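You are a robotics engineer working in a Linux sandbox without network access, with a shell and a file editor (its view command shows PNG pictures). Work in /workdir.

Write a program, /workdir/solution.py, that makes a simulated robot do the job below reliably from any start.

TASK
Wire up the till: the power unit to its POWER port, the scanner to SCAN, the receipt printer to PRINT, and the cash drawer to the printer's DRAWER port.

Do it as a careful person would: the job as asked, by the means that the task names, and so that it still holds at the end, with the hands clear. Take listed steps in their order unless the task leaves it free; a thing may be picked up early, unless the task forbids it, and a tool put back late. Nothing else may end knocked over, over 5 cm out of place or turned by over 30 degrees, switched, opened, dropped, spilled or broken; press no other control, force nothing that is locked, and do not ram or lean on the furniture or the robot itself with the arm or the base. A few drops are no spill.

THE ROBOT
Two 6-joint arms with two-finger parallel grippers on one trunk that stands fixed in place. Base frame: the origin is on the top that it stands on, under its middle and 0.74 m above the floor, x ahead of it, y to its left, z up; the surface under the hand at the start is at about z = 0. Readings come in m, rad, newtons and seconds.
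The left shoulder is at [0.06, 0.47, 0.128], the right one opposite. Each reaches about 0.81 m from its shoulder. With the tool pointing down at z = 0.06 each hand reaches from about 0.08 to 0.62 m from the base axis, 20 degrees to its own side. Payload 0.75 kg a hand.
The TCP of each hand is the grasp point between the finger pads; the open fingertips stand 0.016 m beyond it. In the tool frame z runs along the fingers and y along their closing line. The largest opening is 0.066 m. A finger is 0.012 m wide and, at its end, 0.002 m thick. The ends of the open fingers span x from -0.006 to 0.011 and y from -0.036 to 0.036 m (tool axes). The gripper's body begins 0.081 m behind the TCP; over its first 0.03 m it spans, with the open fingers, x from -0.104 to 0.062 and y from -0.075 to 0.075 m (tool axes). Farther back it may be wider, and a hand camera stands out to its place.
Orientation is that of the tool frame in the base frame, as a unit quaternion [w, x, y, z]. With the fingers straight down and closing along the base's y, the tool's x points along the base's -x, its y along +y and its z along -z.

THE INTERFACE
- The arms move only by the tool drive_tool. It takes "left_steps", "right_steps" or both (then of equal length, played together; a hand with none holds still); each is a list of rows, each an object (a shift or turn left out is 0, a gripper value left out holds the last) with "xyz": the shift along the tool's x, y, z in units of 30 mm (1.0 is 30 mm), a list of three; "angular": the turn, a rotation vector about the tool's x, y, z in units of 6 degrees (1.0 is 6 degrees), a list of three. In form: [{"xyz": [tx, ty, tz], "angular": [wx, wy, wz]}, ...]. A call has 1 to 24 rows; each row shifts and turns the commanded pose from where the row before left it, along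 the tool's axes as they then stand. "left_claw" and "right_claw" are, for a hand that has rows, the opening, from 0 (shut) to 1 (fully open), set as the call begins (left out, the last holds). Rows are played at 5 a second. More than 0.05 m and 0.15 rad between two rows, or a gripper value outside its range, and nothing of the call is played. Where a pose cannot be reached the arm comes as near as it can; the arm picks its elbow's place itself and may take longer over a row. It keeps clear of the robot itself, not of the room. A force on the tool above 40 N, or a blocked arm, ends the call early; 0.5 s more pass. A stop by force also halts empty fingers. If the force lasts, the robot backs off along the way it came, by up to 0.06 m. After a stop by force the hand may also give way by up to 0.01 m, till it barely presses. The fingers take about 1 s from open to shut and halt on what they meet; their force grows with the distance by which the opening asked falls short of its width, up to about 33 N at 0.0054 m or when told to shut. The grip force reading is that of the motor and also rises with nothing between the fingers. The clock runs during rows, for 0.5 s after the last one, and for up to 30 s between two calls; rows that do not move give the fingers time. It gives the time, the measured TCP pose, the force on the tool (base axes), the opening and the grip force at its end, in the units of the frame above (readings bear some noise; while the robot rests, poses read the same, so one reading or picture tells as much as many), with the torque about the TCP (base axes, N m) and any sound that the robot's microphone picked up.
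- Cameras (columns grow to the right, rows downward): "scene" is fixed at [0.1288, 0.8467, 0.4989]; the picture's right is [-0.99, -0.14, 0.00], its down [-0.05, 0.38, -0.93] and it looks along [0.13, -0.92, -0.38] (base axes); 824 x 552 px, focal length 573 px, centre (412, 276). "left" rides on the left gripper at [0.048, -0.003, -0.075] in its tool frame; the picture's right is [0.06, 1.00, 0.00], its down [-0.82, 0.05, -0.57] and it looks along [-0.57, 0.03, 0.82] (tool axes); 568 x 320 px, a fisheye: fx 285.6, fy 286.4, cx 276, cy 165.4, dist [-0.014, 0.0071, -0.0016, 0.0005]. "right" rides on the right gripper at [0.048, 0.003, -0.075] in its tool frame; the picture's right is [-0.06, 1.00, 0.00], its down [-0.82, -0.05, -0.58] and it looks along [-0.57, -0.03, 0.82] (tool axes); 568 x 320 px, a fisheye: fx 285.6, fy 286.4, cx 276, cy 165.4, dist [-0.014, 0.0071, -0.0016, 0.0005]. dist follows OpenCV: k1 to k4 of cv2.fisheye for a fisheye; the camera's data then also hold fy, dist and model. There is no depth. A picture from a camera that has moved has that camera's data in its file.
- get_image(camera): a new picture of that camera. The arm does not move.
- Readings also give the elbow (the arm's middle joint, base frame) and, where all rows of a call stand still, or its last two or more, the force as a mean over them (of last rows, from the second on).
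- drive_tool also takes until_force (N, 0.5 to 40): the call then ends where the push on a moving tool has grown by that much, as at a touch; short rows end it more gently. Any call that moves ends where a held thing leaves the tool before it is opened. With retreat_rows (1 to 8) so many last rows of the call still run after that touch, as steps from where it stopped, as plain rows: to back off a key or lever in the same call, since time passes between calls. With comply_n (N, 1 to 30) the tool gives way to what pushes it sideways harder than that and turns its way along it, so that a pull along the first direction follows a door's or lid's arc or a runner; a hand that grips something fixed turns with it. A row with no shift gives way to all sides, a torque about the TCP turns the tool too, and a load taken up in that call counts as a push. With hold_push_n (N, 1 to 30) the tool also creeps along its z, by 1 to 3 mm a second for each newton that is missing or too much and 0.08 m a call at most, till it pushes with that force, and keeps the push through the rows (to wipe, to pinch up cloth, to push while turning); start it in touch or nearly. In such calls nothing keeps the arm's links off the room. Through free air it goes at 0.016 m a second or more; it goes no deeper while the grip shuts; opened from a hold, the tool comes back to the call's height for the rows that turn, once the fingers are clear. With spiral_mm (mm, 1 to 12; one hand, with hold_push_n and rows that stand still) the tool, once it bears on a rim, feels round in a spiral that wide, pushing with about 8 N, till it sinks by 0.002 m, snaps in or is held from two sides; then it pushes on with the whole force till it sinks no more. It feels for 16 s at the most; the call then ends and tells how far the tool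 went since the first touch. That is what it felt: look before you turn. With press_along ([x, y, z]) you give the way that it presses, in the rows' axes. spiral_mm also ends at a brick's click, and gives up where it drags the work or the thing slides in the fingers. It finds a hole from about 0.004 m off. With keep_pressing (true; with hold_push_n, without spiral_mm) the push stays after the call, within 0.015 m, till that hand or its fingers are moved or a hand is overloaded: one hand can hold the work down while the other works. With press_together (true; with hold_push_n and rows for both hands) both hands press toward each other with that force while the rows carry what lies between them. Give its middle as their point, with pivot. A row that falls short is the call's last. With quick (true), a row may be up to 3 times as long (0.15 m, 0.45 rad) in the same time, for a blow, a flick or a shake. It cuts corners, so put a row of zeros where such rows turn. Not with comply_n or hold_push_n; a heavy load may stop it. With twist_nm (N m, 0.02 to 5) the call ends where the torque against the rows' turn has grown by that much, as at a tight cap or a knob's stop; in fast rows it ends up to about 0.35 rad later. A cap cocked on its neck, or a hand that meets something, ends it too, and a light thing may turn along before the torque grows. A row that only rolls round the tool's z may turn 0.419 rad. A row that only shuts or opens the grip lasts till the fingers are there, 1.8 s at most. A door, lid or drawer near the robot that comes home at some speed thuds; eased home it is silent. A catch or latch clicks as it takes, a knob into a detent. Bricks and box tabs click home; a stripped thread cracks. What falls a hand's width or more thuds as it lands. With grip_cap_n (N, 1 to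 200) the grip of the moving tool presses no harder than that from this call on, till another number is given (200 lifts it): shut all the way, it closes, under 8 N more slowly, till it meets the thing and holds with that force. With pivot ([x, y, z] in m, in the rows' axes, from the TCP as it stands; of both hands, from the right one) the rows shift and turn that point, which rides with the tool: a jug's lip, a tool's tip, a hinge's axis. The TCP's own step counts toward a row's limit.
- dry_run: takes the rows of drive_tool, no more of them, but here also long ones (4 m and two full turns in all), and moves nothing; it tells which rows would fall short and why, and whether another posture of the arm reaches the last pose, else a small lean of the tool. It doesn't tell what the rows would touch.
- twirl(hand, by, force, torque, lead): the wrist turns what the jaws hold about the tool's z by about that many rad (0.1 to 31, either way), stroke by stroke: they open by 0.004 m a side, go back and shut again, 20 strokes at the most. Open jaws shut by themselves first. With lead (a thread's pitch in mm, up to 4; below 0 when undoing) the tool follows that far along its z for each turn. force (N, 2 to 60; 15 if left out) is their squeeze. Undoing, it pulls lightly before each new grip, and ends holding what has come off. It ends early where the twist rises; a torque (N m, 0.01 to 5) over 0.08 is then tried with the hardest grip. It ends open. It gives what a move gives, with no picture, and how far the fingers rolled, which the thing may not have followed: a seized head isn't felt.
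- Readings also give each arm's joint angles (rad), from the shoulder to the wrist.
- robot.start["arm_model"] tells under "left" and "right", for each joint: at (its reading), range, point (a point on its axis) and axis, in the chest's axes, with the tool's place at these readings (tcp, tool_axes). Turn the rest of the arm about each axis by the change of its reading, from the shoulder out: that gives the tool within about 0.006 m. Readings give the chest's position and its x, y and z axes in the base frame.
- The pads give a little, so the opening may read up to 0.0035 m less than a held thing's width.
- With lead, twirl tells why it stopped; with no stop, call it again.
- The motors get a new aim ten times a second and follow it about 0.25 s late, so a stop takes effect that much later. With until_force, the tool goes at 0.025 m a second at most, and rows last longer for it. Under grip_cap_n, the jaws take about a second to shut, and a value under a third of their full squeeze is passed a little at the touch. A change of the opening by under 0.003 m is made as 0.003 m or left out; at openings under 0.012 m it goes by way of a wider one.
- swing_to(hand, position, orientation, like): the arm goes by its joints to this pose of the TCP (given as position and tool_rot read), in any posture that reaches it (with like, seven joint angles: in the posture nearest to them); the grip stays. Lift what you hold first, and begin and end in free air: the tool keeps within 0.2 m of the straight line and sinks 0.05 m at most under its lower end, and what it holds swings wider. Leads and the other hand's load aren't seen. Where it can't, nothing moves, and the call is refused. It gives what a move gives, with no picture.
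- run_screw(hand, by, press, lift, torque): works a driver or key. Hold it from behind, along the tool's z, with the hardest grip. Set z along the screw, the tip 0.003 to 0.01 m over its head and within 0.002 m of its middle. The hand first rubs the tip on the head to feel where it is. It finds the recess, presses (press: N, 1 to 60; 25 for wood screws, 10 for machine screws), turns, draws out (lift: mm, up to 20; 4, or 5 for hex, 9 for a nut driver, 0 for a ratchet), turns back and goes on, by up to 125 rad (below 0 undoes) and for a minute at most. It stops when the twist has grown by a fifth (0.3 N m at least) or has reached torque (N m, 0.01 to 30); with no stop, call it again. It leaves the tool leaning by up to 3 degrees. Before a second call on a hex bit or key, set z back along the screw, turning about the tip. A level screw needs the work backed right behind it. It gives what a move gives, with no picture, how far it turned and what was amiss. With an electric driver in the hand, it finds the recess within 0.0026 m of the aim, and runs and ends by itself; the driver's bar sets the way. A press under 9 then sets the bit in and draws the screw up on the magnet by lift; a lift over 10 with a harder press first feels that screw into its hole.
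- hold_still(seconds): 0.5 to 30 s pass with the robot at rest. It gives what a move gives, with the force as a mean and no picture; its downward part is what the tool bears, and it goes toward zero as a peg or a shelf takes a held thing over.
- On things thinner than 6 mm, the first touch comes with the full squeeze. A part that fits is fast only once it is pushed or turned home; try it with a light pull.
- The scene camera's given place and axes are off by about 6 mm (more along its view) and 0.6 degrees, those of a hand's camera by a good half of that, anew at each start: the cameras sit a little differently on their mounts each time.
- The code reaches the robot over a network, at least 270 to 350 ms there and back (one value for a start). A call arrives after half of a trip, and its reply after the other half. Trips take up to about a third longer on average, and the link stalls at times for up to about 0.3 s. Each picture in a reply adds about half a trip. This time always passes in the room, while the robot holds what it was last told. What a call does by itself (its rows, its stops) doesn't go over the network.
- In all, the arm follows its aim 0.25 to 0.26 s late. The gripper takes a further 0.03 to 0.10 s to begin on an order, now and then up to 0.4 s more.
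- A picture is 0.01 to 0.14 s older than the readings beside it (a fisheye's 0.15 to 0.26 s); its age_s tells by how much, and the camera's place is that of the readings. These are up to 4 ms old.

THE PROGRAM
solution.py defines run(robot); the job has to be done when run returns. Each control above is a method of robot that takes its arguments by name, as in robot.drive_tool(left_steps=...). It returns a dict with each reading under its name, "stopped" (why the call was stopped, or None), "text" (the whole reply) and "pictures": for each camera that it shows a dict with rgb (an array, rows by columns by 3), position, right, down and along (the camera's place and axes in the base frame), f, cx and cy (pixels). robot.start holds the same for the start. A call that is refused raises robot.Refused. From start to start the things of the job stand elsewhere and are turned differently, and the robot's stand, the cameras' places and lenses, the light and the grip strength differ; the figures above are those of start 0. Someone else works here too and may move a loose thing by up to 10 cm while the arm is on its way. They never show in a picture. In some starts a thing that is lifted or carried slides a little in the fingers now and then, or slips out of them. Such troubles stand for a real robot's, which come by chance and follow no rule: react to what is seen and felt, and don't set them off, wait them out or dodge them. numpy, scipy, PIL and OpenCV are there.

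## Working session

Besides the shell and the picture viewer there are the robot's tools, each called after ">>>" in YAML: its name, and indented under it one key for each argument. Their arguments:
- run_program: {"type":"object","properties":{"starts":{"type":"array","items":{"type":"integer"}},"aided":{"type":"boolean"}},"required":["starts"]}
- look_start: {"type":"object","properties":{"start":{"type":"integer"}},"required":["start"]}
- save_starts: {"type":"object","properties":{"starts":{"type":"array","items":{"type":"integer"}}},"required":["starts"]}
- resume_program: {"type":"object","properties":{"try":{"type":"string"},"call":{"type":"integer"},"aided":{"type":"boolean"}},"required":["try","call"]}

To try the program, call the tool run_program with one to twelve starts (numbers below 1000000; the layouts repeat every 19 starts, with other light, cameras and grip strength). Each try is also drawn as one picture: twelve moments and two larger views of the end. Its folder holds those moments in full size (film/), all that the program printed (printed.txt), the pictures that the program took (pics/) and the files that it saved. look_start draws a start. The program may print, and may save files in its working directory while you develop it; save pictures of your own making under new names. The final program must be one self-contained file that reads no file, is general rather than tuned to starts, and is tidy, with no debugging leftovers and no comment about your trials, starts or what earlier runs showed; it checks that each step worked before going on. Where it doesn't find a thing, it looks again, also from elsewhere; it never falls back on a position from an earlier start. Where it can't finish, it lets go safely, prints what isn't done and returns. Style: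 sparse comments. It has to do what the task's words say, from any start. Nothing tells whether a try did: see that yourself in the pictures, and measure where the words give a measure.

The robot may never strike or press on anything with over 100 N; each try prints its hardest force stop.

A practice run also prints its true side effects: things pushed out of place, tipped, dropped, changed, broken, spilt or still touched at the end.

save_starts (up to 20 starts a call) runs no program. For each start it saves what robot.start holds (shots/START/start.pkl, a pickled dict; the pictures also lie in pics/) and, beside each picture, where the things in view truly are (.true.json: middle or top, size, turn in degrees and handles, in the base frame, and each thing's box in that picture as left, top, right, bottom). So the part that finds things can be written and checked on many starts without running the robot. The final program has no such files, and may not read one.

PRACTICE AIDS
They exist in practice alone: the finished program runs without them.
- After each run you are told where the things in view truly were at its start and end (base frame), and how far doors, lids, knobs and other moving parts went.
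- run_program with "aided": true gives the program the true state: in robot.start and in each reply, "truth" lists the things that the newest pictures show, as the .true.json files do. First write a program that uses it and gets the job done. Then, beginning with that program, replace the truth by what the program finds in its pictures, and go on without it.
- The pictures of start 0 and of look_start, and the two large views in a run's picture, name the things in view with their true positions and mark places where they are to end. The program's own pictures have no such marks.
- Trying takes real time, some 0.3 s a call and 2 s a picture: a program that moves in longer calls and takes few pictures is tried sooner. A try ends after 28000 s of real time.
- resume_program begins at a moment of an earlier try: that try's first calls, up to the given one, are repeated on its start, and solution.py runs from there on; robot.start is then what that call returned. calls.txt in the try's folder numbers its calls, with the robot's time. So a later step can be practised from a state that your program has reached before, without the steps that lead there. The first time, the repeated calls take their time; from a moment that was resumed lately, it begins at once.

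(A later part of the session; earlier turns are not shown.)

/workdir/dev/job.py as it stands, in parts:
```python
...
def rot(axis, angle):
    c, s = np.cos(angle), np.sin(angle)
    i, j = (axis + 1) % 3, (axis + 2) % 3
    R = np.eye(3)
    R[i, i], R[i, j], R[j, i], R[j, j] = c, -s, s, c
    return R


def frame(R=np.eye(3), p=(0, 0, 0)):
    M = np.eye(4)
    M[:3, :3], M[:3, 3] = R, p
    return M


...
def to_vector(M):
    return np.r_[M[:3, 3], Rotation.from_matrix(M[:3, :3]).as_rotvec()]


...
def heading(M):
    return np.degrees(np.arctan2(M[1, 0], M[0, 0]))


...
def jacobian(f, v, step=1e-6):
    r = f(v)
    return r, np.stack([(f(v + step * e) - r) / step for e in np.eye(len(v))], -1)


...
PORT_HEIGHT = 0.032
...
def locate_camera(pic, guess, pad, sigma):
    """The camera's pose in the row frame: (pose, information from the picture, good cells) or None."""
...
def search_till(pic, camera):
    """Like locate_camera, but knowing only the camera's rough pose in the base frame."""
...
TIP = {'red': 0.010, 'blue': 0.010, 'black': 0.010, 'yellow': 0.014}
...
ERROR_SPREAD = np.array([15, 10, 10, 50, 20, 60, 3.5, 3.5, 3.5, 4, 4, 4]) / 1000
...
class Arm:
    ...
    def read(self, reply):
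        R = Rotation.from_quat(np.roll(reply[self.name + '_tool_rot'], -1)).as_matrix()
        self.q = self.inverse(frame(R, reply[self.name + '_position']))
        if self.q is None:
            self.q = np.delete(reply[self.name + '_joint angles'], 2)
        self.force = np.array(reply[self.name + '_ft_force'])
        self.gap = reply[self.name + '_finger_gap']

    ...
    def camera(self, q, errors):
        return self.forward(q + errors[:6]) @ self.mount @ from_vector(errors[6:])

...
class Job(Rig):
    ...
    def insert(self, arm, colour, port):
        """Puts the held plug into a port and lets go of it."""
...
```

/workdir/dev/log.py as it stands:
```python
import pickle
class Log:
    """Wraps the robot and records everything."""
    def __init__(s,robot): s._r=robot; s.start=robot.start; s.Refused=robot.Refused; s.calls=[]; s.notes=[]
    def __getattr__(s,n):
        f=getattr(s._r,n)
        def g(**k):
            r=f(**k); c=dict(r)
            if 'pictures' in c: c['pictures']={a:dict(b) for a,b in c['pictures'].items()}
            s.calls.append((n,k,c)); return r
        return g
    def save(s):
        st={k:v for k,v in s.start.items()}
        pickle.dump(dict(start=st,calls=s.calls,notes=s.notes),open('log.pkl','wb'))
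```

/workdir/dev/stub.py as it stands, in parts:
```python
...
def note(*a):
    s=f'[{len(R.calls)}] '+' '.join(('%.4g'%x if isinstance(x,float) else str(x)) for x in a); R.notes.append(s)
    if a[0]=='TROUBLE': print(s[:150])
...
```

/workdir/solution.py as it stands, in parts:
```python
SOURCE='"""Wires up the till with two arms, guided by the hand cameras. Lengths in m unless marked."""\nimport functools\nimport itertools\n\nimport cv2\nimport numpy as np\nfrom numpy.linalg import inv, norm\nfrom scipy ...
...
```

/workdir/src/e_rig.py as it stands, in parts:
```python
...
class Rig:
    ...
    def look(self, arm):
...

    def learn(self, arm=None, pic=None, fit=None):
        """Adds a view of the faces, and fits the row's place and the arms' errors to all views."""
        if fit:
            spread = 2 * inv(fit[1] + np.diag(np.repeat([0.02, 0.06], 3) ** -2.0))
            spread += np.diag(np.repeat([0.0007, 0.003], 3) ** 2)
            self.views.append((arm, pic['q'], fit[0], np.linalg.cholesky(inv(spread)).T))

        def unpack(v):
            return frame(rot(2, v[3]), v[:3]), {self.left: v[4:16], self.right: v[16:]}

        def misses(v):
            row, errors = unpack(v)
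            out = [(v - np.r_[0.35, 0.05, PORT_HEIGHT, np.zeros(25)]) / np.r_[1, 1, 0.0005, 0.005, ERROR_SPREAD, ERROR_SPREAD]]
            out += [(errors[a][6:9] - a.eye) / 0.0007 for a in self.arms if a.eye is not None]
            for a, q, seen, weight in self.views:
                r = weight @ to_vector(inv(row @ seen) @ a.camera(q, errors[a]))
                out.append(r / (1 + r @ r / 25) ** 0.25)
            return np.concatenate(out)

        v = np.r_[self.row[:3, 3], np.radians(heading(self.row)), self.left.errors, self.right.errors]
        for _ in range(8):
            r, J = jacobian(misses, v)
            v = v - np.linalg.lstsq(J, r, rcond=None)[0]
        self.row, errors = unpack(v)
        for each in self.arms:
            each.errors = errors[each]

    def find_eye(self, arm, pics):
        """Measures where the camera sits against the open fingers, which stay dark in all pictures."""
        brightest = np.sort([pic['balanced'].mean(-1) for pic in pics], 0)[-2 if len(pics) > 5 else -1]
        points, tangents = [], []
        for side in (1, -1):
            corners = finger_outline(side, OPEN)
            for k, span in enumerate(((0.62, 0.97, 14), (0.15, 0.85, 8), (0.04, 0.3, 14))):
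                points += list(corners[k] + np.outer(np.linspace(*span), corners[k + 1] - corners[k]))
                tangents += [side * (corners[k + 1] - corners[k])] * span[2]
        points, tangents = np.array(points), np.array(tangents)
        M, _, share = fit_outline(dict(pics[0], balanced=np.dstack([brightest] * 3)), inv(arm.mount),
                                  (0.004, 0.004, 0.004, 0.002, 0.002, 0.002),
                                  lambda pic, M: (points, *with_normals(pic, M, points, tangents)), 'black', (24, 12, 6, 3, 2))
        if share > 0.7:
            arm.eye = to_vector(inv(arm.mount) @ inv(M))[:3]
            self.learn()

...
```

```bash
cd /workdir; cat src/f_job.py
```

```text
# ---------------------------------------------------------------- the job
LEADS = (('red', 'OUT', 'POWER'), ('blue', 'SCANNER', 'SCAN'), ('black', 'PRINTER', 'PRINT'), ('yellow', 'LOCK', 'DRAWER'))
PINCH = np.array([0.004, 0, 0.011])
TETHER = 0.38


def grasp_pose(plug, along, skew, tilt, lean, gap, height):
    """The tool pinching a lying plug `along` from its middle, with the fingertips `height` over its underside."""
    M = tool_pose(0, 0, 0, heading(plug) + skew, tilt, lean)
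    lowest = apply(M, [(0.0105, side * (gap / 2 + 0.001), 0.016) for side in (1, -1)])[:, 2].min()
    place = apply(plug, (along, 0, 0))
    z = max(place[2] - LYING, 0) + height - lowest
    M[:3, 3] = *(place - apply(M, PINCH))[:2], z
    return M


def squared(held):
    """A plug's pose in the tool once the pads have lined it up."""
    x = held[:3, 0] * [1, 0, 1]
    x /= norm(x)
    return frame(np.c_[x, (0, 1, 0), np.cross(x, (0, 1, 0))], held[:3, 3] * [1, 0, 1])


class Job(Rig):

    def __init__(self, robot):
        super().__init__(robot)
        self.seated = {}
        self.pictures = []
        self.failures = []
        self.random = np.random.default_rng(0)

    def seat(self, port, colour, depth=None):
        """The pose of a plug whose tip is `depth` inside a port, or fully home."""
        return self.port(port) @ shift(-BODY[0] / 2 + (0 if depth is None else depth - TIP[colour]))

    # ---- finding

    def scan(self, arm, colour):
        """Takes a picture and returns the loose plugs of a colour in it."""
        pic = self.look(arm)
        for port, each in self.seated.items():
            X = apply(inv(pic['camera']) @ self.seat(port, each), 1.25 * HULL[::6])
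            if X[:, 2].min() > 0.02:
                cv2.fillConvexPoly(pic['free'], cv2.convexHull(project(pic, X).astype('i4')), 0)
        self.pictures.append(pic)
        return [M for M, _ in find_plugs(pic, colour, self.row[0, 3] - 0.003)]

    def search(self, colour, y, wanted):
        """Looks over the counter, beginning round y, until so many loose plugs of a colour are seen."""
        front, plugs = self.row[0, 3], []
        views = [(front - 0.10, y, 0.22, 0), (front - 0.2, y, 0.22, 0), (front - 0.10, y - 0.15, 0.2, 0),
                 (front - 0.10, y + 0.15, 0.2, 0), (0.1, y, 0.22, 0)]
        views += [(x, across, 0.17, yaw) for across in sorted(np.arange(-0.4, 0.45, 0.16), key=lambda v: abs(v - y))
                  for x, yaw in ((front - 0.08, 90 * np.sign(-across)), (0.16, 0), (front - 0.06, 0))]
        for x, across, z, yaw in views:
            across = np.clip(across, -0.36, 0.36) + self.random.uniform(-0.01, 0.01)
            arms = self.arms if across > 0 else self.arms[::-1]
            arm = next((a for a in arms for tilt, drop in ((0, 0), (0, 0.06), (15, 0.08))
                        if self.travel(a, tool_pose(x, across, z - drop, yaw, tilt))), None)
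            if arm:
                for M in self.scan(arm, colour):
                    plugs = [P for P in plugs if norm(P[:3, 3] - M[:3, 3]) > 0.016] + [M]
            if len(plugs) >= wanted:
                break
        return plugs

    def inspect(self, arm, colour, plug):
        """Looks at a plug from close above and returns its pose."""
        for tilt, turn, distance in sorted(itertools.product((0, 15, 30), (0, 20, -20, 45, -45, 90, -90), (0.09, 0.12)),
                                           key=lambda v: v[0] / 15 + abs(v[1]) / 25 + v[2] * 20):
            if self.travel(arm, tool_pose(*plug[:3, 3], heading(plug) + turn, tilt) @ shift(z=-distance)):
                break
        else:
            raise Trouble('no close look at the plug')
        found = min(self.scan(arm, colour), key=lambda M: norm(M[:3, 3] - plug[:3, 3]), default=None)
        if found is None or norm(found[:3, 3] - plug[:3, 3]) > 0.13:
            raise Trouble('the plug is not where it was seen')
        return found

    def crowding(self, plug, colour):
        """A function that tells how much of some points is covered by leads other than this plug."""
        layers = []
        for pic in self.pictures[-4:]:
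            to_camera = inv(pic['camera'])
            own = np.zeros_like(pic['free'])
            for part in (1.15 * HULL[::6], HULL[::6] * (0.9, 0.5, 0.6) + (-0.028, 0, -0.001), HULL[::6] * (0.6, 0.8, 0.7) + (0.022, 0, 0)):
                X = apply(to_camera @ plug, part)
                if X[:, 2].min() > 0.02:
                    cv2.fillConvexPoly(own, cv2.convexHull(project(pic, X).round().astype('i4')), 1)
            cover = [likeness(pic['balanced'], c) * (1 - own * (c in (colour, 'black'))) for c in TIP]
            layers.append((pic, to_camera, np.max(cover, 0).astype('f4')))

        def covered(points):
            result = np.full(len(points), 0.1)
            for pic, to_camera, cover in layers:
                uv = project(pic, apply(to_camera, points))[None]
                seen = sample(pic['free'], uv, cv2.INTER_NEAREST)[0] > 0
                result[seen] = sample(cover, uv)[0, seen]
            return result.mean()

        return covered

    # ---- planning

    def port_path(self, arm, colour, port, held):
        """The arm's joints in front of a port and at it, if it can put a plug in that it holds so."""
        path = [arm.joints_for(self.seat(port, colour, depth) @ inv(held)) for depth in (-0.012, TIP[colour])]
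        if all(q is not None for q in path) and self.is_clear(arm, path, 0.028, 0.005, 0.005):
            return path
        return None

    def grasps(self, arm, colour, plug, port, covered=None):
        """Ways to take a plug, best first: (cost, tool pose, opening). With no port, just to move it."""
        alongs = (0, 0.005, -0.006) if port else (0, 0.007, -0.009, -0.021)
        tilts = (32, 24, 40, 16) if port else (20, 35, 5)
        skews = (0, 12, -12, 24, -24) + (() if port else (38, -38))
        choices = []
        for along, skew in itertools.product(alongs, skews):
            width = 0.027 + 0.0003 * abs(skew)
            beside = between = 0
            if covered:
                x, y = (v.ravel() for v in np.meshgrid(np.linspace(-0.009, 0.007, 9), np.linspace(-1, 1, 9)))
                M = plug @ frame(rot(2, np.radians(skew)), (along, 0, 0))
                between = covered(apply(M, np.c_[1.5 * x + 0.004, 0.007 * y, 0 * x + 0.008]))
                beside = max(covered(apply(M, np.c_[x, side * (width / 2 + 0.005 * y), 0 * x - 0.003])) for side in (1, -1))
            for tilt, lean in itertools.product(tilts, (0, 8, -8, 16, -16, 24, -24)):
                M = grasp_pose(plug, along, skew, tilt, lean, width, 0.0042 if beside > 0.1 else 0.002)
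                cost = abs(along) * 120 + abs(skew) / 14 + abs(lean) / 8 + abs(tilt - tilts[0]) / 12 + 5 * beside + 40 * between
                cost += sum(2 / (1 + (norm(to_vector(inv(F) @ M) / np.repeat((0.008, 0.2), 3))) ** 2) for F in self.failures)
                choices.append((cost, M, width))
        for cost, M, width in sorted(choices, key=lambda choice: choice[0]):
            path = [arm.joints_for(P) for P in (M @ shift(z=-0.045), M @ shift(z=-0.02), M, shift(z=0.03) @ M)]
            if any(q is None for q in path) or not self.is_clear(arm, path, width, 0.004, -1):
                continue
            if port:
                goal = self.port_path(arm, colour, port, squared(inv(M) @ plug))
                if goal is None or abs(goal[0][5] - path[2][5]) > 3.6:
                    continue
                path += goal
            yield cost, M, width, path

    def best_grasp(self, arm, colour, plug, port, covered=None):
        for grasp in itertools.islice(self.grasps(arm, colour, plug, port, covered), 0, 25):
            if self.accepts(arm, grasp[3]):
                return grasp[:3]
        return np.inf, None, None

    # ---- handling

    def pick(self, arm, colour, plug, grasp, width):
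        """Takes a lying plug and lifts it a little."""
        if not self.travel(arm, grasp @ shift(z=-0.045), width):
            raise Trouble('no way to the plug')
        seen, share = fit_lying(self.look(arm), colour, plug)
        moved = to_vector(inv(plug) @ seen)
        note('hover', moved * 1000, share)
        if share < 0.4 or norm(moved[:2]) > 0.007 or abs(moved[5]) > 0.2:
            raise Trouble('the plug has moved')
        self.failures.append(grasp)
        grasp = shift(*(seen - plug)[:2, 3]) @ grasp
        self.settle(arm, grasp @ shift(z=-0.02), 0.0012)
        miss = self.settle(arm, grasp, 0.0012, tries=2)
        note('descent', (arm.tool() - grasp)[:3, 3] * 1000, arm.force)
        if miss > 0.005:
            raise Trouble('the fingers did not get down')
        self.pictures = []
        arm.held = squared(inv(arm.tool()) @ seen)
        self.play(arm, [], 0, rest=5)
        note('gap', arm.gap)
        if not 0.003 < arm.gap < 0.0175:
            raise Trouble('the fingers did not close on the plug alone')
        self.glide(arm, shift(z=0.02) @ arm.tool())

    def refit_held(self, arm, colour, pic, sigma, reaches):
        """Measures how the plug sits in the fingers."""
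        eye = arm.camera_in_tool()
        M, count, share = fit_outline(pic, inv(eye) @ arm.held, sigma, plug_outline, colour, reaches)
        note('held', to_vector(inv(arm.held) @ eye @ M) * 1000, count, share, arm.gap)
        if arm.gap < 0.012 or count < 10:
            raise Trouble('the plug has slipped')
        arm.held = eye @ M

    def carry(self, arm, goal):
        """Brings the held plug to the pose `goal`, low over the counter."""
        start, end = arm.tool(arm.aim), goal @ inv(arm.held)
        a, b = tool_numbers(start), tool_numbers(end)
        asked = 0
        for back, rise in ((0.02, 0.015), (0.05, 0.015), (0, 0.015), (0.08, 0.015), (0.04, 0.04), (0, 0.04), (0.07, 0.07)):
            x, z = self.row[0, 3] - 0.04 - back, max(a[2], b[2]) + rise
            stops = [start, tool_pose(min(a[0], x), a[1], z, *a[3:]), tool_pose(min(b[0], x), b[1], z, *b[3:]), end]
            legs = [arm.line(A, B, 0.014) for A, B in zip(stops, stops[1:])]
            if all(self.is_clear(arm, leg, 0.018, room, 0) for leg, room in zip(legs, (0, 0.012, 0.004))):
                if self.accepts(arm, sum(legs, [])):
                    for leg in legs:
                        self.play(arm, leg, rest=0)
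                        if arm.gap < 0.003:
                            raise Trouble('the plug has slipped out')
                    return
                asked += 1
        raise Trouble('no way to carry the plug')

    def let_go(self, arm):
        """Sets down what the hand holds, opens it and draws it back."""
        if arm.held is not None and arm.gap > 0.003:
            tip = apply(arm.tool() @ arm.held, (0.03, 0, 0))
            if tip[0] > self.row[0, 3] - 0.015:
                self.glide(arm, shift(self.row[0, 3] - 0.02 - tip[0]) @ arm.tool())
            lowest = min(apply(arm.tool() @ arm.held, HULL)[:, 2].min(), self.clearance(arm, arm.q, arm.gap)[1])
            self.glide(arm, shift(z=0.002 - lowest) @ arm.tool())
        self.release(arm)

    def release(self, arm):
        arm.held = None
        self.pictures = []
        self.play(arm, [], 0.027, rest=3)
        for away in (arm.tool() @ shift(z=-0.045), shift(z=0.04) @ arm.tool(), shift(-0.02, 0, 0.02) @ arm.tool()):
            path = arm.line(arm.tool(), away, 0.012)
            if self.is_clear(arm, path, 0.027, min(0.003, self.clearance(arm, arm.q, 0.027)[0] - 0.001), -1):
                return self.play(arm, path)

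    def tip_pose(self, arm, colour, port):
        """Sees where the held plug's tip is, in the port's frame."""
        pic = self.look(arm)
        self.refit_held(arm, colour, pic, (0.001, 0.001, 0.001, 0.004, 0.02, 0.004), (6, 4, 2, 2))
        camera = inv(self.row) @ pic['camera']
        fit = locate_camera(pic, camera, 6, (0.002, 0.005))
        if fit:
            note('face', to_vector(inv(camera) @ fit[0]) * 1000, fit[2])
            camera = fit[0]
        return inv(self.port(port)) @ self.row @ camera @ inv(arm.camera_in_tool()) @ arm.held @ shift(BODY[0] / 2 + TIP[colour])

    def align(self, arm, colour, port, offset):
        """Brings the tip just before the hole. Returns a function that gives the tip's pose from then on."""
        for depth in (-0.008, -0.004, -0.002, -0.002, -0.002, -0.002):
            tip = self.tip_pose(arm, colour, port)
            note('tip', to_vector(tip) * 1000)
            in_tool = inv(arm.tool()) @ self.port(port) @ tip
            if tip[0, 3] > -0.005 and norm(tip[1:3, 3] - offset) < 0.0006 and norm(to_vector(tip)[3:]) < 0.04:
                break
            self.settle(arm, self.port(port) @ shift(depth, *offset) @ inv(in_tool), 0.0005, tries=2)
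        return lambda: inv(self.port(port)) @ arm.tool() @ in_tool

    def press(self, arm, colour, port, tip):
        """Pushes along the port's axis, leaning into the arm's give. Returns the depth reached."""
        aim, q, first = arm.aim, arm.q, tip()
        axes, rates = self.port(port)[:3, :3], arm.rates(arm.q)
        lever = (self.port(port) @ first - arm.tool())[:3, 3]
        load = rates.T @ np.r_[axes[:, 0], np.cross(lever, axes[:, 0])] / STIFFNESS
        ahead = np.linalg.solve(rates, np.r_[axes[:, 0], 0, 0, 0])
        aim = aim + np.where(abs(ahead) > 0.3, STICKING * np.sign(ahead) - arm.slack, 0)
        depth, side, before = first[0, 3], np.zeros(3), arm.force
        for force in (0, 4, 9, 14, 19, 24, 28, 32, 35):
            reach = max(depth, 0.004) - first[0, 3]
            goal = aim + np.linalg.solve(rates, np.r_[axes @ (side + (reach, 0, 0)), 0, 0, 0]) + force * load
            self.play(arm, list(np.linspace(arm.aim, goal, 3)[1:]))
            now, push = tip()[:3, 3], -arm.force @ axes[:, 0]
            note('press', force, now * 1000, arm.force)
            stuck, depth = now[0] - depth < 0.0005, now[0]
            if force == 4:
                first[1:3, 3] = now[1:]
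            elif force > 4:
                side[1:] -= 0.7 * (now - first[:3, 3])[1:]
            if (force >= 9 and depth < 0.002) or push > 33 or (stuck and push > 22 and depth > TIP[colour] - 0.0015):
                break
        self.play(arm, list(np.linspace(arm.aim, arm.q + aim - q, 3)[1:]))
        return depth

    def insert(self, arm, colour, port):
        """Puts the held plug into a port and lets go of it."""
        self.refit_held(arm, colour, self.look(arm), (0.003, 0.0015, 0.002, 0.01, 0.06, 0.01), (10, 6, 3, 2, 2))
        self.carry(arm, self.seat(port, colour, -0.012))
        for offset in np.array([(0, 0), (0, 1.3), (0, -1.3), (1.3, 0), (-1.3, 0)]) / 1000:
            tip = self.align(arm, colour, port, offset)
            depth = self.press(arm, colour, port, tip)
            if depth > TIP[colour] - 0.002:
                depth = self.tip_pose(arm, colour, port)[0, 3]
                note('depth', depth * 1000)
                if depth > TIP[colour] - 0.0028:
                    return self.release(arm)
            self.settle(arm, shift(-0.008 - tip()[0, 3]) @ arm.tool(), 0.002)
        raise Trouble('the plug did not go home')

    def is_home(self, arm, colour, port):
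        """Looks from above whether a plug sits right against the face."""
        seat = self.seat(port, colour)
        for back, tilt in ((0.012, 12), (0.03, 25), (0.04, 35)):
            if self.travel(arm, shift(-back) @ tool_pose(*seat[:3, 3], 0, tilt) @ shift(z=-0.055), 0.04):
                pic = self.look(arm)
                fit = locate_camera(pic, inv(self.row) @ pic['camera'], 6, (0.002, 0.005))
                camera = self.row @ fit[0] if fit else pic['camera']
                M, _, share = fit_outline(pic, inv(camera) @ seat, (0.005, 0.001, 0.0005, 0.01, 0.02, 0.02),
                                          plug_outline, colour, (8, 5, 3, 2))
                off = to_vector(inv(seat) @ camera @ M)
                note('home', off * 1000, share)
                if share > 0.45:
                    return off[0] > -0.0025
        return False

    def move_aside(self, arm, colour, plug, port):
        """Lays a plug down where it can be taken for its port."""
        covered = self.crowding(plug, colour)
        cost, grasp, width = self.best_grasp(arm, colour, plug, None, covered)
        if grasp is None:
            raise Trouble('the plug cannot be taken')
        held = squared(inv(grasp) @ plug)
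        anchors = [self.seat(p, c)[:3, 3] for p, c in self.seated.items() if c == colour]
        patch = np.array([(x, y, -0.004) for x in np.linspace(-0.025, 0.03, 12) for y in np.linspace(-0.024, 0.024, 13)])
        spots = []
        for x, y, turn in itertools.product(np.arange(-0.09, 0.16, 0.03), np.arange(-0.18, 0.19, 0.03), (0, 25, -25)):
            spot = frame(rot(2, np.radians(heading(plug) + turn)), (plug[0, 3] + x, plug[1, 3] + y, LYING))
            if np.hypot(x, y) > 0.04 and spot[0, 3] < self.row[0, 3] - 0.07 and all(norm(spot[:3, 3] - a) < TETHER for a in anchors):
                spots.append((10 * np.hypot(x, y) + abs(turn) / 40 + 25 * covered(apply(spot, patch)), spot))
        for _, spot in sorted(spots, key=lambda s: s[0]):
            q = arm.joints_for(spot @ inv(held))
            if q is not None and self.is_clear(arm, [q], width, 0.008, -1) and self.is_handy(colour, spot, port):
                note('aside', spot[:3, 3], heading(spot), cost)
                self.pick(arm, colour, plug, grasp, width)
                self.carry(arm, shift(z=0.012) @ spot)
                self.let_go(arm)
                return spot
        raise Trouble('there is no better place for the plug')

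    def is_handy(self, colour, plug, port):
        """Whether an arm could take a plug lying so with a plain grasp and put it into the port."""
        for arm, tilt in itertools.product(self.arms, (32, 24)):
            grasp = grasp_pose(plug, 0, 0, tilt, 0, 0.027, 0.002)
            q = arm.joints_for(grasp)
            if q is not None and np.all(self.clearance(arm, q, 0.027) > (0.008, -1, 0.045)):
                if self.port_path(arm, colour, port, squared(inv(grasp) @ plug)):
                    return True
        return False

    def connect_end(self, colour, ports, hint):
        """One attempt at one loose end of a lead. Returns the plug's new pose if it was only moved."""
        ports = sorted(ports, key=lambda p: -PORTS[p][0])
        y = np.mean([self.port(p)[1, 3] for p in ports])
        plugs = [hint] if hint is not None and len(ports) == 1 else self.search(colour, y, len(ports))
        if not plugs:
            raise Trouble(f'no loose {colour} plug was found')
        plugs.sort(key=lambda M: -M[1, 3])
        if len(plugs) >= len(ports) == 2:
            pairs = [(plugs[0], ports[0]), (plugs[-1], ports[1])]
        else:
            pairs = [(M, ports[0 if heading(M) > 0 else -1]) for M in plugs]
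        options = []
        for (plug, port), arm in itertools.product(pairs, self.arms):
            covered = self.crowding(plug, colour)
            cost = next(self.grasps(arm, colour, plug, port, covered), (np.inf,))[0]
            if cost > 6:
                cost = min(cost, 6 + next(self.grasps(arm, colour, plug, None, covered), (np.inf,))[0])
            options.append((cost + 2 * norm(plug[:3, 3] - arm.shoulder), arm, plug, port))
        note('options', [(round(c, 1), a.name, M[:2, 3].round(3).tolist(), round(heading(M)), p) for c, a, M, p in options])
        _, arm, plug, port = min(options, key=lambda option: option[0])
        plug = self.inspect(arm, colour, plug)
        cost, grasp, width = self.best_grasp(arm, colour, plug, port, self.crowding(plug, colour))
        note('grasp', colour, port, arm.name, plug[:3, 3] * 1000, heading(plug), cost, None if grasp is None else tool_numbers(grasp)[3:])
        if cost > 7:
            return self.move_aside(arm, colour, plug, port)
        self.pick(arm, colour, plug, grasp, width)
        self.insert(arm, colour, port)
        if not self.is_home(arm, colour, port):
            raise Trouble('the plug is not home')
        self.seated[port] = colour
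        self.failures = []

    def connect(self, colour, *ports):
        hint = None
        for _ in range(8):
            missing = [p for p in ports if p not in self.seated]
            if not missing:
                return
            try:
                hint = self.connect_end(colour, missing, hint)
            except Trouble as trouble:
                note('TROUBLE', trouble)
                hint = None
                self.recover()

    def recover(self):
        for arm in self.arms:
            if arm.held is not None or arm.tool()[2, 3] < 0.045:
                for step in (self.let_go, self.release):
                    try:
                        step(arm)
                        break
                    except Trouble:
                        continue


def run(robot):
    job = Job(robot)
    try:
        for arm in (job.right, job.left):
            job.calibrate(arm)
        note('calib', job.row[:3, 3] * 1000, [(a.errors * 1000).round() for a in job.arms], [a.eye for a in job.arms])
        for lead in LEADS:
            job.connect(*lead)
    except Trouble as trouble:
        print('Stopped:', trouble)
    for arm in job.arms:
        job.park(arm)
    missing = [port for _, *ports in LEADS for port in ports if port not in job.seated]
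    print('Not plugged in: ' + ', '.join(missing) if missing else 'All four leads are plugged in.')
```

>>> run_program:
  starts: [0]
  aided: true

```text
start 0: the program ran to its end; ended at 1671 s after 963 calls; force stops 2, the hardest at 49 N; side effects: none; picture: runs/010_start0/film.png
truly, at the start (base frame, m): red lead middle [0.338, 0.09, 0.003]; red plug middle [0.338, 0.315, 0.008], turned 0.0 degrees; red plug middle [0.332, -0.134, 0.008], turned 176.0 degrees; yellow lead middle [0.334, -0.257, 0.003]; yellow plug middle [0.35, -0.033, 0.008], turned 3.0 degrees; yellow plug middle [0.309, -0.481, 0.008], turned 175.0 degrees; blue lead middle [0.259, -0.041, 0.003]; blue plug middle [0.224, 0.18, 0.008], turned 9.0 degrees; blue plug middle [0.295, -0.262, 0.008], turned -171.0 degrees; black lead middle [0.178, -0.15, 0.003]; black plug middle [0.15, 0.072, 0.008], turned 7.0 degrees; black plug middle [0.206, -0.372, 0.008], turned -173.0 degrees
truly, at the end (base frame, m): red lead middle [0.338, 0.09, 0.003]; red plug middle [0.338, 0.315, 0.008], turned 0.0 degrees; red plug middle [0.332, -0.134, 0.008], turned 176.0 degrees; yellow lead middle [0.334, -0.257, 0.003]; yellow plug middle [0.35, -0.033, 0.008], turned 3.0 degrees; yellow plug middle [0.309, -0.481, 0.008], turned 175.0 degrees; blue lead middle [0.181, 0.115, 0.003]; blue plug middle [0.244, 0.284, 0.008], turned -74.0 degrees; blue plug middle [0.242, -0.09, 0.008], turned -166.0 degrees; black lead middle [0.178, -0.15, 0.003]; black plug middle [0.15, 0.072, 0.008], turned 7.0 degrees; black plug middle [0.206, -0.372, 0.008], turned -173.0 degrees; front fence middle [0.338, 0.594, 0.029], turned 0.0 degrees; price ticket middle [0.213, 0.66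, 0.03], turned -90.0 degrees; price ticket middle [0.263, 0.66, 0.03], turned -90.0 degrees; lane divider middle [0.368, 0.642, 0.038], turned -90.0 degrees
[81] TROUBLE no loose red plug was found
[127] TROUBLE no loose red plug was found
[173] TROUBLE no loose red plug was found
[220] TROUBLE no loose red plug was found
[266] TROUBLE no loose red plug was found
[312] TROUBLE no loose red plug was found
[358] TROUBLE no loose red plug was found
[404] TROUBLE no loose red plug was found
[433] TROUBLE no way to carry the plug
[485] TROUBLE stopped in row 3 (left hand): the force on the tool passed its limit at 49 N (the readings are from after the stop); the commanded pose 
[519] TROUBLE stopped in row 3 (left hand): the force on the tool passed its limit at 40 N (the readings are from after the stop); the commanded pose 
[529] TROUBLE no way to the plug
[537] TROUBLE no way to the plug
[545] TROUBLE no way to the plug
[553] TROUBLE no way to the plug
[561] TROUBLE no way to the plug
[568] TROUBLE the plug is not where it was seen
[575] TROUBLE the plug is not where it was seen
[582] TROUBLE the plug is not where it was seen
[589] TROUBLE the plug is not where it was seen
[596] TROUBLE the plug is not where it was seen
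[603] TROUBLE the plug is not where it was seen
[610] TROUBLE the plug is not where it was seen
[617] TROUBLE the plug is not where it was seen
[658] TROUBLE no loose yellow plug was found
[701] TROUBLE no loose yellow plug was found
[744] TROUBLE no loose yellow plug was found
[787] TROUBLE no loose yellow plug was found
[832] TROUBLE no loose yellow plug was found
[876] TROUBLE no loose yellow plug was found
[918] TROUBLE no loose yellow plug was found
[962] TROUBLE no loose yellow plug was found
Not plugged in: OUT, POWER, SCANNER, SCAN, PRINTER, PRINT, LOCK, DRAWER
cpu 39
```

```bash
cd /workdir; cut -c1-330 runs/010_start0/notes.txt | head -70; cat dev/mm.py; ls runs/010_start0 runs/010_start0/pics | head -20; du -sh runs/*; df -h . | tail -1
```

```text
[34] calib [293.9  76.   32. ] [array([-2., -1., -2., -3., -3., 17.,  1.,  2.,  2.,  0., -0., -0.]), array([  5.,  -2.,  -3.,  -8., -11.,  17.,  -1.,  -2.,  -2.,  -0.,   0.,   0.])] [array([0., 0., 0.]), array([-0., -0., -0.])]
[81] TROUBLE no loose red plug was found
[127] TROUBLE no loose red plug was found
[173] TROUBLE no loose red plug was found
[220] TROUBLE no loose red plug was found
[266] TROUBLE no loose red plug was found
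[312] TROUBLE no loose red plug was found
[358] TROUBLE no loose red plug was found
[404] TROUBLE no loose red plug was found
[422] options [(np.float64(2.4), 'left', [0.225, 0.178], 98, 'SCANNER'), (np.float64(10.0), 'right', [0.225, 0.178], 98, 'SCANNER'), (np.float64(inf), 'left', [0.29, -0.274], 98, 'SCAN'), (np.float64(inf), 'right', [0.29, -0.274], 98, 'SCAN')]
[425] grasp blue SCANNER left [224.6 181.4   6.3] 97.99 2.503 [98. 24.  0.]
[427] hover [0.7 0.2 0.1 5.2 5.3 4. ] 1
[430] descent [ 0.1  0.7 -0.8] [ 0.2 -2.   1.9]
[431] gap 0.0157
[433] held [ -1.1   0.1   0.7   3.3 -18.3  -0.8] 41 1 0.0157
[433] TROUBLE no way to carry the plug
[454] options [(np.float64(3.9), 'left', [0.228, 0.181], 99, 'SCANNER'), (np.float64(11.1), 'right', [0.228, 0.181], 99, 'SCANNER'), (np.float64(inf), 'left', [0.29, -0.272], -82, 'SCAN'), (np.float64(inf), 'right', [0.29, -0.272], -82, 'SCAN')]
[457] grasp blue SCANNER left [227.7 183.4   6.2] 98.95 4.13 [98.9 24.   0. ]
[459] hover [ 1.5  0.8 -0.6  8.2 -4.8  5.4] 1
[464] descent [-0.1  0.6  0. ] [-0.4 -0.3  1. ]
[465] gap 0.0157
[467] held [-1.7  0.1  1.6  4.  -2.6 -0.9] 38 0.95 0.0157
[472] held [-0.3 -0.1  0.5  0.2 -9.3 -0. ] 39 0.9286 0.0157
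[472] tip [-16.   -3.4   0.4 -18.1   0.3   2.7]
[475] held [-0.1 -0.   0.2  0.4 -9.1  0.1] 38 0.9048 0.0157
[475] tip [-7.8  0.7  0.3  3.5 -7.7 -1. ]
[478] held [ 0.2  0.  -0.5  0.3 11.6  0.1] 40 0.9524 0.0157
[478] tip [-3.1 -0.1 -0.1 -1.8 11.1  4.5]
[479] press 0 [ 2.1  0.6 -0.1] [-2.3  2.7 -0.6]
[480] press 4 [6.2 2.3 0.4] [-1.6  1.5 -0.8]
[481] press 9 [15.6  3.5  3.9] [-1.9  1.1  1.2]
[482] press 14 [29.6  5.4  2.5] [-2.4  3.1  0.2]
[483] press 19 [49.2  7.5  2.8] [-2.   1.5  0.5]
[484] press 24 [76.3 13.1  2.2] [-2.5  1.6 -0.1]
[485] TROUBLE stopped in row 3 (left hand): the force on the tool passed its limit at 49 N (the readings are from after the stop); the commanded pose is now the measured one
[491] options [(np.float64(1.4), 'left', [0.25, 0.283], 19, 'SCANNER'), (np.float64(inf), 'right', [0.25, 0.283], 19, 'SCANNER'), (np.float64(2.1), 'left', [0.24, -0.102], -77, 'SCAN'), (np.float64(1.8), 'right', [0.24, -0.102], -77, 'SCAN')]
[493] grasp blue SCANNER left [249.3 285.1   6.2] 18.92 3.387 [18.9 32.   0. ]
[495] hover [ -0.5   1.3  -0.2   4.7 -11.8   6.5] 0.8615
[497] descent [-0.1 -0.9  0.6] [-0.1 -0.3  1.6]
[498] gap 0.0157
[500] held [-0.4  0.1  0.4  3.4 10.7  0.1] 40 1 0.0157
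[504] held [-0.1 -0.   0.2  0.2 -0.4  0.1] 40 1 0.0157
[504] tip [-12.1   0.4   1.6  -2.5 -14.1  -4.1]
[507] held [-0.1 -0.   0.1  0.4 -2.1 -0.1] 39 0.9512 0.0157
[507] tip [-9.   1.1 -1.4  8.9  4.   1.3]
[510] held [ 0.1  0.  -0.1  0.5  3.7  0.1] 40 1 0.0157
[510] tip [-4.3 -0.6  0.6 -2.   4.9 -1.4]
[512] held [ 0.1  0.  -0.1  0.5  1.3  0.3] 40 1 0.0157
[512] tip [-1.9  0.3  0.3 -3.7  1.5  3.8]
[513] press 0 [5.2 0.2 0.1] [-1.4  0.3 -0.8]
[514] press 4 [9.8 2.6 1.5] [-1.9  1.9  0.7]
[515] press 9 [19.4  4.7  4.2] [-3.5  3.   0.8]
[516] press 14 [34.   8.3  4. ] [-3.1  3.3  0.2]
[517] press 19 [56.  10.1  4. ] [-2.7  2.1  1.5]
[518] press 24 [85.3 15.2  3.6] [-3.2  2.8 -0.5]
[519] TROUBLE stopped in row 3 (left hand): the force on the tool passed its limit at 40 N (the readings are from after the stop); the commanded pose is now the measured one
[525] options [(np.float64(2.3), 'left', [0.248, 0.282], 16, 'SCANNER'), (np.float64(inf), 'right', [0.248, 0.282], 16, 'SCANNER'), (np.float64(1.9), 'left', [0.238, -0.096], -77, 'SCAN'), (np.float64(1.5), 'right', [0.238, -0.096], -77, 'SCAN')]
[529] grasp blue SCAN right [243.3 -92.3   7.7] -76.1 0.7073 [-76.1  24.    0. ]
[529] TROUBLE no way to the plug
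[533] options [(np.float64(2.2), 'left', [0.248, 0.282], 15, 'SCANNER'), (np.float64(inf), 'right', [0.248, 0.282], 15, 'SCANNER'), (np.float64(1.9), 'left', [0.238, -0.096], -78, 'SCAN'), (np.float64(1.6), 'right', [0.238, -0.096], -78, 'SCAN')]
[537] grasp blue SCAN right [243.3 -92.3   7.6] -76.05 0.6934 [-76.  24.   0.]
[537] TROUBLE no way to the plug
[541] options [(np.float64(2.3), 'left', [0.248, 0.282], 16, 'SCANNER'), (np.float64(inf), 'right', [0.248, 0.282], 16, 'SCANNER'), (np.float64(1.9), 'left', [0.238, -0.096], -77, 'SCAN'), (np.float64(1.5), 'right', [0.238, -0.096], -77, 'SCAN')]
[545] grasp blue SCAN right [243.6 -92.5   7.4] -76.09 0.7088 [-76.1  24.    0. ]
[545] TROUBLE no way to the plug
[549] options [(np.float64(2.2), 'left', [0.248, 0.282], 15, 'SCANNER'), (np.float64(inf), 'right', [0.248, 0.282], 15, 'SCANNER'), (np.float64(1.9), 'left', [0.238, -0.096], -78, 'SCAN'), (np.float64(1.5), 'right', [0.238, -0.096], -78, 'SCAN')]
[553] grasp blue SCAN right [243.6 -92.4   7.3] -76.06 0.8804 [-76.1  24.    0. ]
[553] TROUBLE no way to the plug
[557] options [(np.float64(2.1), 'left', [0.248, 0.282], 15, 'SCANNER'), (np.float64(inf), 'right', [0.248, 0.282], 15, 'SCANNER'), (np.float64(1.9), 'left', [0.238, -0.096], -78, 'SCAN'), (np.float64(1.5), 'right', [0.238, -0.096], -78, 'SCAN')]
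[561] grasp blue SCAN right [243.4 -92.2   7.6] -76 0.7204 [-76.  24.   0.]
import sys, cv2, numpy as np, glob, os
def mont(files,out,cols=3,scale=1.0,flip=True,gain=1.0):
    ims=[]
    for f in files:
        im=cv2.imread(f) if isinstance(f,str) else f
        if flip: im=im[::-1,::-1].copy()
        im=cv2.resize(im,None,fx=scale,fy=scale,interpolation=cv2.INTER_CUBIC if scale>1 else cv2.INTER_AREA)
        if gain!=1: im=(255*(im/255.)**(1/gain)).astype('u1')
        if isinstance(f,str): cv2.putText(im,os.path.basename(f)[:-4],(5,15),0,0.5,(0,255,255),1)
        ims.append(im)
    while len(ims)%cols: ims.append(ims[0]*0)
    cv2.imwrite(out,np.vstack([np.hstack(ims[i:i+cols]) for i in range(0,len(ims),cols)]),[cv2.IMWRITE_JPEG_QUALITY,92])
if __name__=='__main__':
    d=sys.argv[1]; cols=int(sys.argv[2]); sc=float(sys.argv[3])
    fs=[glob.glob(f'{d}/pics/{int(n):03d}_*.png')[0] for n in sys.argv[4:]]
    mont(fs,'view/a.jpg',cols,sc)
runs/010_start0:
calls.txt
film
film.png
log.pkl
notes.txt
pics
printed.txt
solution.py

runs/010_start0/pics:
000_left.json
000_left.png
000_right.json
000_right.png
000_scene.json
000_scene.png
004_right.json
004_right.png
006_right.json
1.1M	runs/002_start1
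18M	runs/003_start0
60M	runs/004_start0
57M	runs/004_start18
20M	runs/005_start0
63M	runs/006_start0
71M	runs/007_start0
25M	runs/008_start13
24M	runs/008_start15
25M	runs/008_start3
24M	runs/008_start4
4.4M	runs/009_start0
304M	runs/010_start0
/dev/vda        252G  2.3G   79G   3% /
```

View /workdir/runs/010_start0/film.png

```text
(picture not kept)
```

```bash
cd /workdir; python3 - <<'P'
import re
p='src/e_rig.py'; s=open(p).read()
old=s[s.index("    def learn(self"):s.index("    def find_eye")]
new='''    def learn(self, arm=None, pic=None, fit=None):
        """Adds a view of the faces, and fits the row's place and the arms' errors to all views."""
        if fit:
            spread = 2 * inv(fit[1] + np.diag(np.repeat([0.02, 0.06], 3) ** -2.0))
            spread += np.diag(np.repeat([0.0007, 0.003], 3) ** 2)
            self.views.append((arm, pic['q'], fit[0], np.linalg.cholesky(inv(spread)).T))

        def unpack(v):
            return frame(rot(2, v[3]), v[:3]), {self.left: v[4:16], self.right: v[16:]}

        def misses(v):
            row, errors = unpack(v)
            out = [weight @ to_vector(inv(row @ seen) @ a.camera(q, errors[a])) for a, q, seen, weight in self.views]
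            out += [(errors[a][6:9] - a.eye) / 0.0007 for a in self.arms if a.eye is not None]
            out.append((v - np.r_[0.35, 0.05, PORT_HEIGHT, np.zeros(25)]) / np.r_[1, 1, 0.0005, 0.005, ERROR_SPREAD, ERROR_SPREAD])
            return np.concatenate(out)

        v, n = np.r_[self.row[:3, 3], np.radians(heading(self.row)), self.left.errors, self.right.errors], 6 * len(self.views)
        for turn in range(6):
            r, J = jacobian(misses, v)
            w = np.ones(len(r))
            if turn > 1:
                w[:n] = np.repeat((1 + (r[:n].reshape(-1, 6) ** 2).sum(1) / 25) ** -0.5, 6)
            v = v - np.linalg.lstsq(J * w[:, None], r * w, rcond=None)[0]
        note('learn', (r[:n].reshape(-1, 6) ** 2).sum(1).round(), v[:4] * 1000)
        self.row, errors = unpack(v)
        for each in self.arms:
            each.errors = errors[each]

'''
s=s.replace(old,new); open(p,'w').write(s)
P
cat > dev/replay.py <<'P'
"""Replays a log against the current source as long as the calls agree in kind."""
import sys,pickle,numpy as np,time
np.set_printoptions(suppress=True,precision=1,linewidth=200)
class End(BaseException): pass
class Replay:
    class Refused(Exception): pass
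    def __init__(s,run,upto=10**9):
        s.L=pickle.load(open(f'/workdir/runs/{run}/log.pkl','rb')); s.start=s.L['start']; s.i=0; s.upto=min(upto,len(s.L['calls']))
    def __getattr__(s,n):
        def g(**k):
            if s.i>=s.upto or s.L['calls'][s.i][0]!=n: raise End(f'{s.i} {n}')
            s.i+=1; return s.L['calls'][s.i-1][2]
        return g
def load(note=lambda *a:None):
    import glob
    src=''.join(open(f).read() for f in sorted(glob.glob('/workdir/src/?_*.py')))
    open('/workdir/dev/job.py','w').write(src)
    import job; job.note=note; return job
P
cat > dev/u1.py <<'P'
import sys; sys.path.insert(0,'/workdir/dev')
from replay import *
J=load(print); L=pickle.load(open('/workdir/runs/010_start0/log.pkl','rb'))
class R: start=L['start']
rig=J.Job(R); P={'left':[],'right':[]}
for i,(n,k,r) in enumerate(L['calls'][:34]):
    if n=='drive_tool':
        for a in rig.arms: a.read(r)
    if n=='get_image':
        R.get_image=staticmethod(lambda **k:r); arm=getattr(rig,k['camera']); pic=rig.look(arm)
        fit=J.search_till(pic,pic['camera']) if not P[arm.name] else J.locate_camera(pic,J.inv(rig.row)@pic['camera'],20,(.02,.06))
        P[arm.name].append(pic); print(i,arm.name,fit and fit[2])
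        if fit and fit[2]>=14: rig.learn(arm,pic,fit)
for a in rig.arms:
    rig.find_eye(a,P[a.name]); print(a.name,a.errors*1000,None if a.eye is None else a.eye*1000)
P
python3 dev/u1.py
```

```text
2 right 35
learn [0.] [388.4  75.   32.   -0.3]
4 right 41
learn [0. 0.] [386.7  76.5  32.   -0.4]
6 right 17
learn [0. 0. 0.] [384.8  76.1  32.   -0.5]
8 right 43
learn [0. 0. 0. 2.] [385.9  75.4  32.   -0.2]
10 right 24
learn [0. 0. 1. 2. 2.] [386.1  75.2  32.   -0.2]
12 right 30
learn [0. 0. 0. 2. 2. 1.] [385.7  74.8  32.   -0.3]
14 right 20
learn [0. 0. 1. 3. 1. 2. 1.] [385.5  74.   31.9  -0.4]
18 left 28
learn [0. 0. 1. 3. 1. 2. 1. 0.] [384.1  74.6  31.9   1.7]
20 left 41
learn [0. 0. 1. 3. 1. 2. 1. 1. 0.] [384.7  74.3  32.    0.8]
22 left 38
learn [0. 0. 1. 3. 1. 2. 1. 1. 1. 2.] [383.5  75.5  32.    2.8]
24 left 19
learn [0. 0. 0. 3. 2. 2. 2. 2. 1. 1. 2.] [382.3  76.7  31.9   5.1]
27 left 48
learn [0. 0. 0. 3. 2. 2. 2. 1. 1. 1. 2. 0.] [382.1  76.9  31.9   5.3]
30 left 26
learn [0. 1. 0. 3. 2. 2. 2. 1. 1. 1. 2. 0. 1.] [382.4  77.1  31.9   4.9]
33 left 26
learn [0. 1. 0. 3. 2. 2. 2. 2. 1. 1. 2. 1. 1. 5.] [382.8  77.2  31.9   4.4]
learn [0. 1. 0. 3. 2. 2. 2. 2. 1. 1. 3. 1. 1. 5.] [382.8  77.   31.9   4.3]
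left [-1.  -0.3  0.7 -6.9  1.1 37.2  1.7  2.2  2.3  1.8 -1.8 -2.7] [1.1 2.  2.5]
learn [1. 0. 1. 4. 1. 2. 2. 2. 1. 1. 4. 1. 1. 5.] [383.1  77.2  31.7   5. ]
right [  9.3   3.3  -0.5 -14.2 -20.6  21.9  -1.   -1.6  -2.5  -1.9  -0.1  -0.5] [-1.4 -2.  -1.8]
```

```bash
cd /workdir; python3 - <<'P'
p='src/f_job.py'; s=open(p).read()
s=s.replace("""            if (force >= 9 and depth < 0.002) or push > 33 or""","""            if (force >= 9 and depth < 0.002) or push > 33 or depth > TIP[colour] + 0.005 or""")
open(p,'w').write(s)
P
cat > dev/stub.py <<'P'
import sys,time,traceback; sys.path.insert(0,'/workdir/dev')
from log import Log
import numpy as np
np.set_printoptions(suppress=True,precision=1,linewidth=200,legacy='1.25')
R=None; N=[0]
class Abort(BaseException): pass
def note(*a):
    s=f'[{len(R.calls)}] '+' '.join(('%.4g'%x if isinstance(x,float) else str(x)) for x in a); R.notes.append(s)
    if a[0]=='TROUBLE':
        print(s[:90]); N[0]+=1
        if N[0]>=LIMIT: raise Abort()
_G={'note':note}
exec(compile(SOURCE,'job','exec'),_G)
def run(robot):
    global R; R=Log(robot); t=time.process_time(); t0=time.time(); N[0]=0
    try: _G['run'](R)
    except Abort: print('aborted')
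    finally:
        R.save(); open('notes.txt','w').write('\n'.join(R.notes)+'\n'); print('cpu',round(time.process_time()-t),'real',round(time.time()-t0))
P
cat > dev/build.sh <<'P'
cd /workdir; cat src/?_*.py > dev/job.py
python3 - <<Q
s=open('/workdir/dev/job.py').read(); compile(s,'job','exec')
open('/workdir/solution.py','w').write('LIMIT=${1:-4}\nSOURCE='+repr(s)+'\n'+open('/workdir/dev/stub.py').read())
Q
P
sh dev/build.sh 4; rm -rf runs/010_start0/pics
```

```text
(no output)
```

>>> run_program:
  starts: [0]
  aided: true

```text
start 0: the program ran to its end; ended at 427 s after 293 calls; force stops 0; side effects: wj blue lead b is still touched; picture: runs/011_start0/film.png
truly, at the start (base frame, m): red lead middle [0.338, 0.09, 0.003]; red plug middle [0.338, 0.315, 0.008], turned 0.0 degrees; red plug middle [0.332, -0.134, 0.008], turned 176.0 degrees; yellow lead middle [0.334, -0.257, 0.003]; yellow plug middle [0.35, -0.033, 0.008], turned 3.0 degrees; yellow plug middle [0.309, -0.481, 0.008], turned 175.0 degrees; blue lead middle [0.259, -0.041, 0.003]; blue plug middle [0.224, 0.18, 0.008], turned 9.0 degrees; blue plug middle [0.295, -0.262, 0.008], turned -171.0 degrees; black lead middle [0.178, -0.15, 0.003]; black plug middle [0.15, 0.072, 0.008], turned 7.0 degrees; black plug middle [0.206, -0.372, 0.008], turned -173.0 degrees
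truly, at the end (base frame, m): red lead middle [0.263, 0.262, 0.015]; red plug middle [0.367, 0.385, 0.032], turned -90.0 degrees; red plug middle [0.367, 0.145, 0.033], turned -90.0 degrees; yellow lead middle [0.334, -0.257, 0.003]; yellow plug middle [0.35, -0.033, 0.008], turned 3.0 degrees; yellow plug middle [0.309, -0.481, 0.008], turned 175.0 degrees; blue lead middle [0.208, 0.082, 0.01]; blue plug middle [0.203, 0.242, 0.008], turned -10.0 degrees; blue plug middle [0.358, 0.073, 0.035], turned -89.0 degrees; black lead middle [0.168, -0.151, 0.003]; black plug middle [0.141, 0.07, 0.008], turned -4.0 degrees; black plug middle [0.206, -0.372, 0.008], turned -173.0 degrees
[123] TROUBLE stopped in row 3 (left hand): the arm was blocked; the commanded pose is now
[209] TROUBLE stopped in row 3 (right hand): the arm was blocked; the commanded pose is no
[246] TROUBLE stopped in row 3 (left hand): the arm was blocked; the commanded pose is now
[293] TROUBLE stopped in row 3 (left hand): the arm was blocked; the commanded pose is now
aborted
cpu 15 real 441
```

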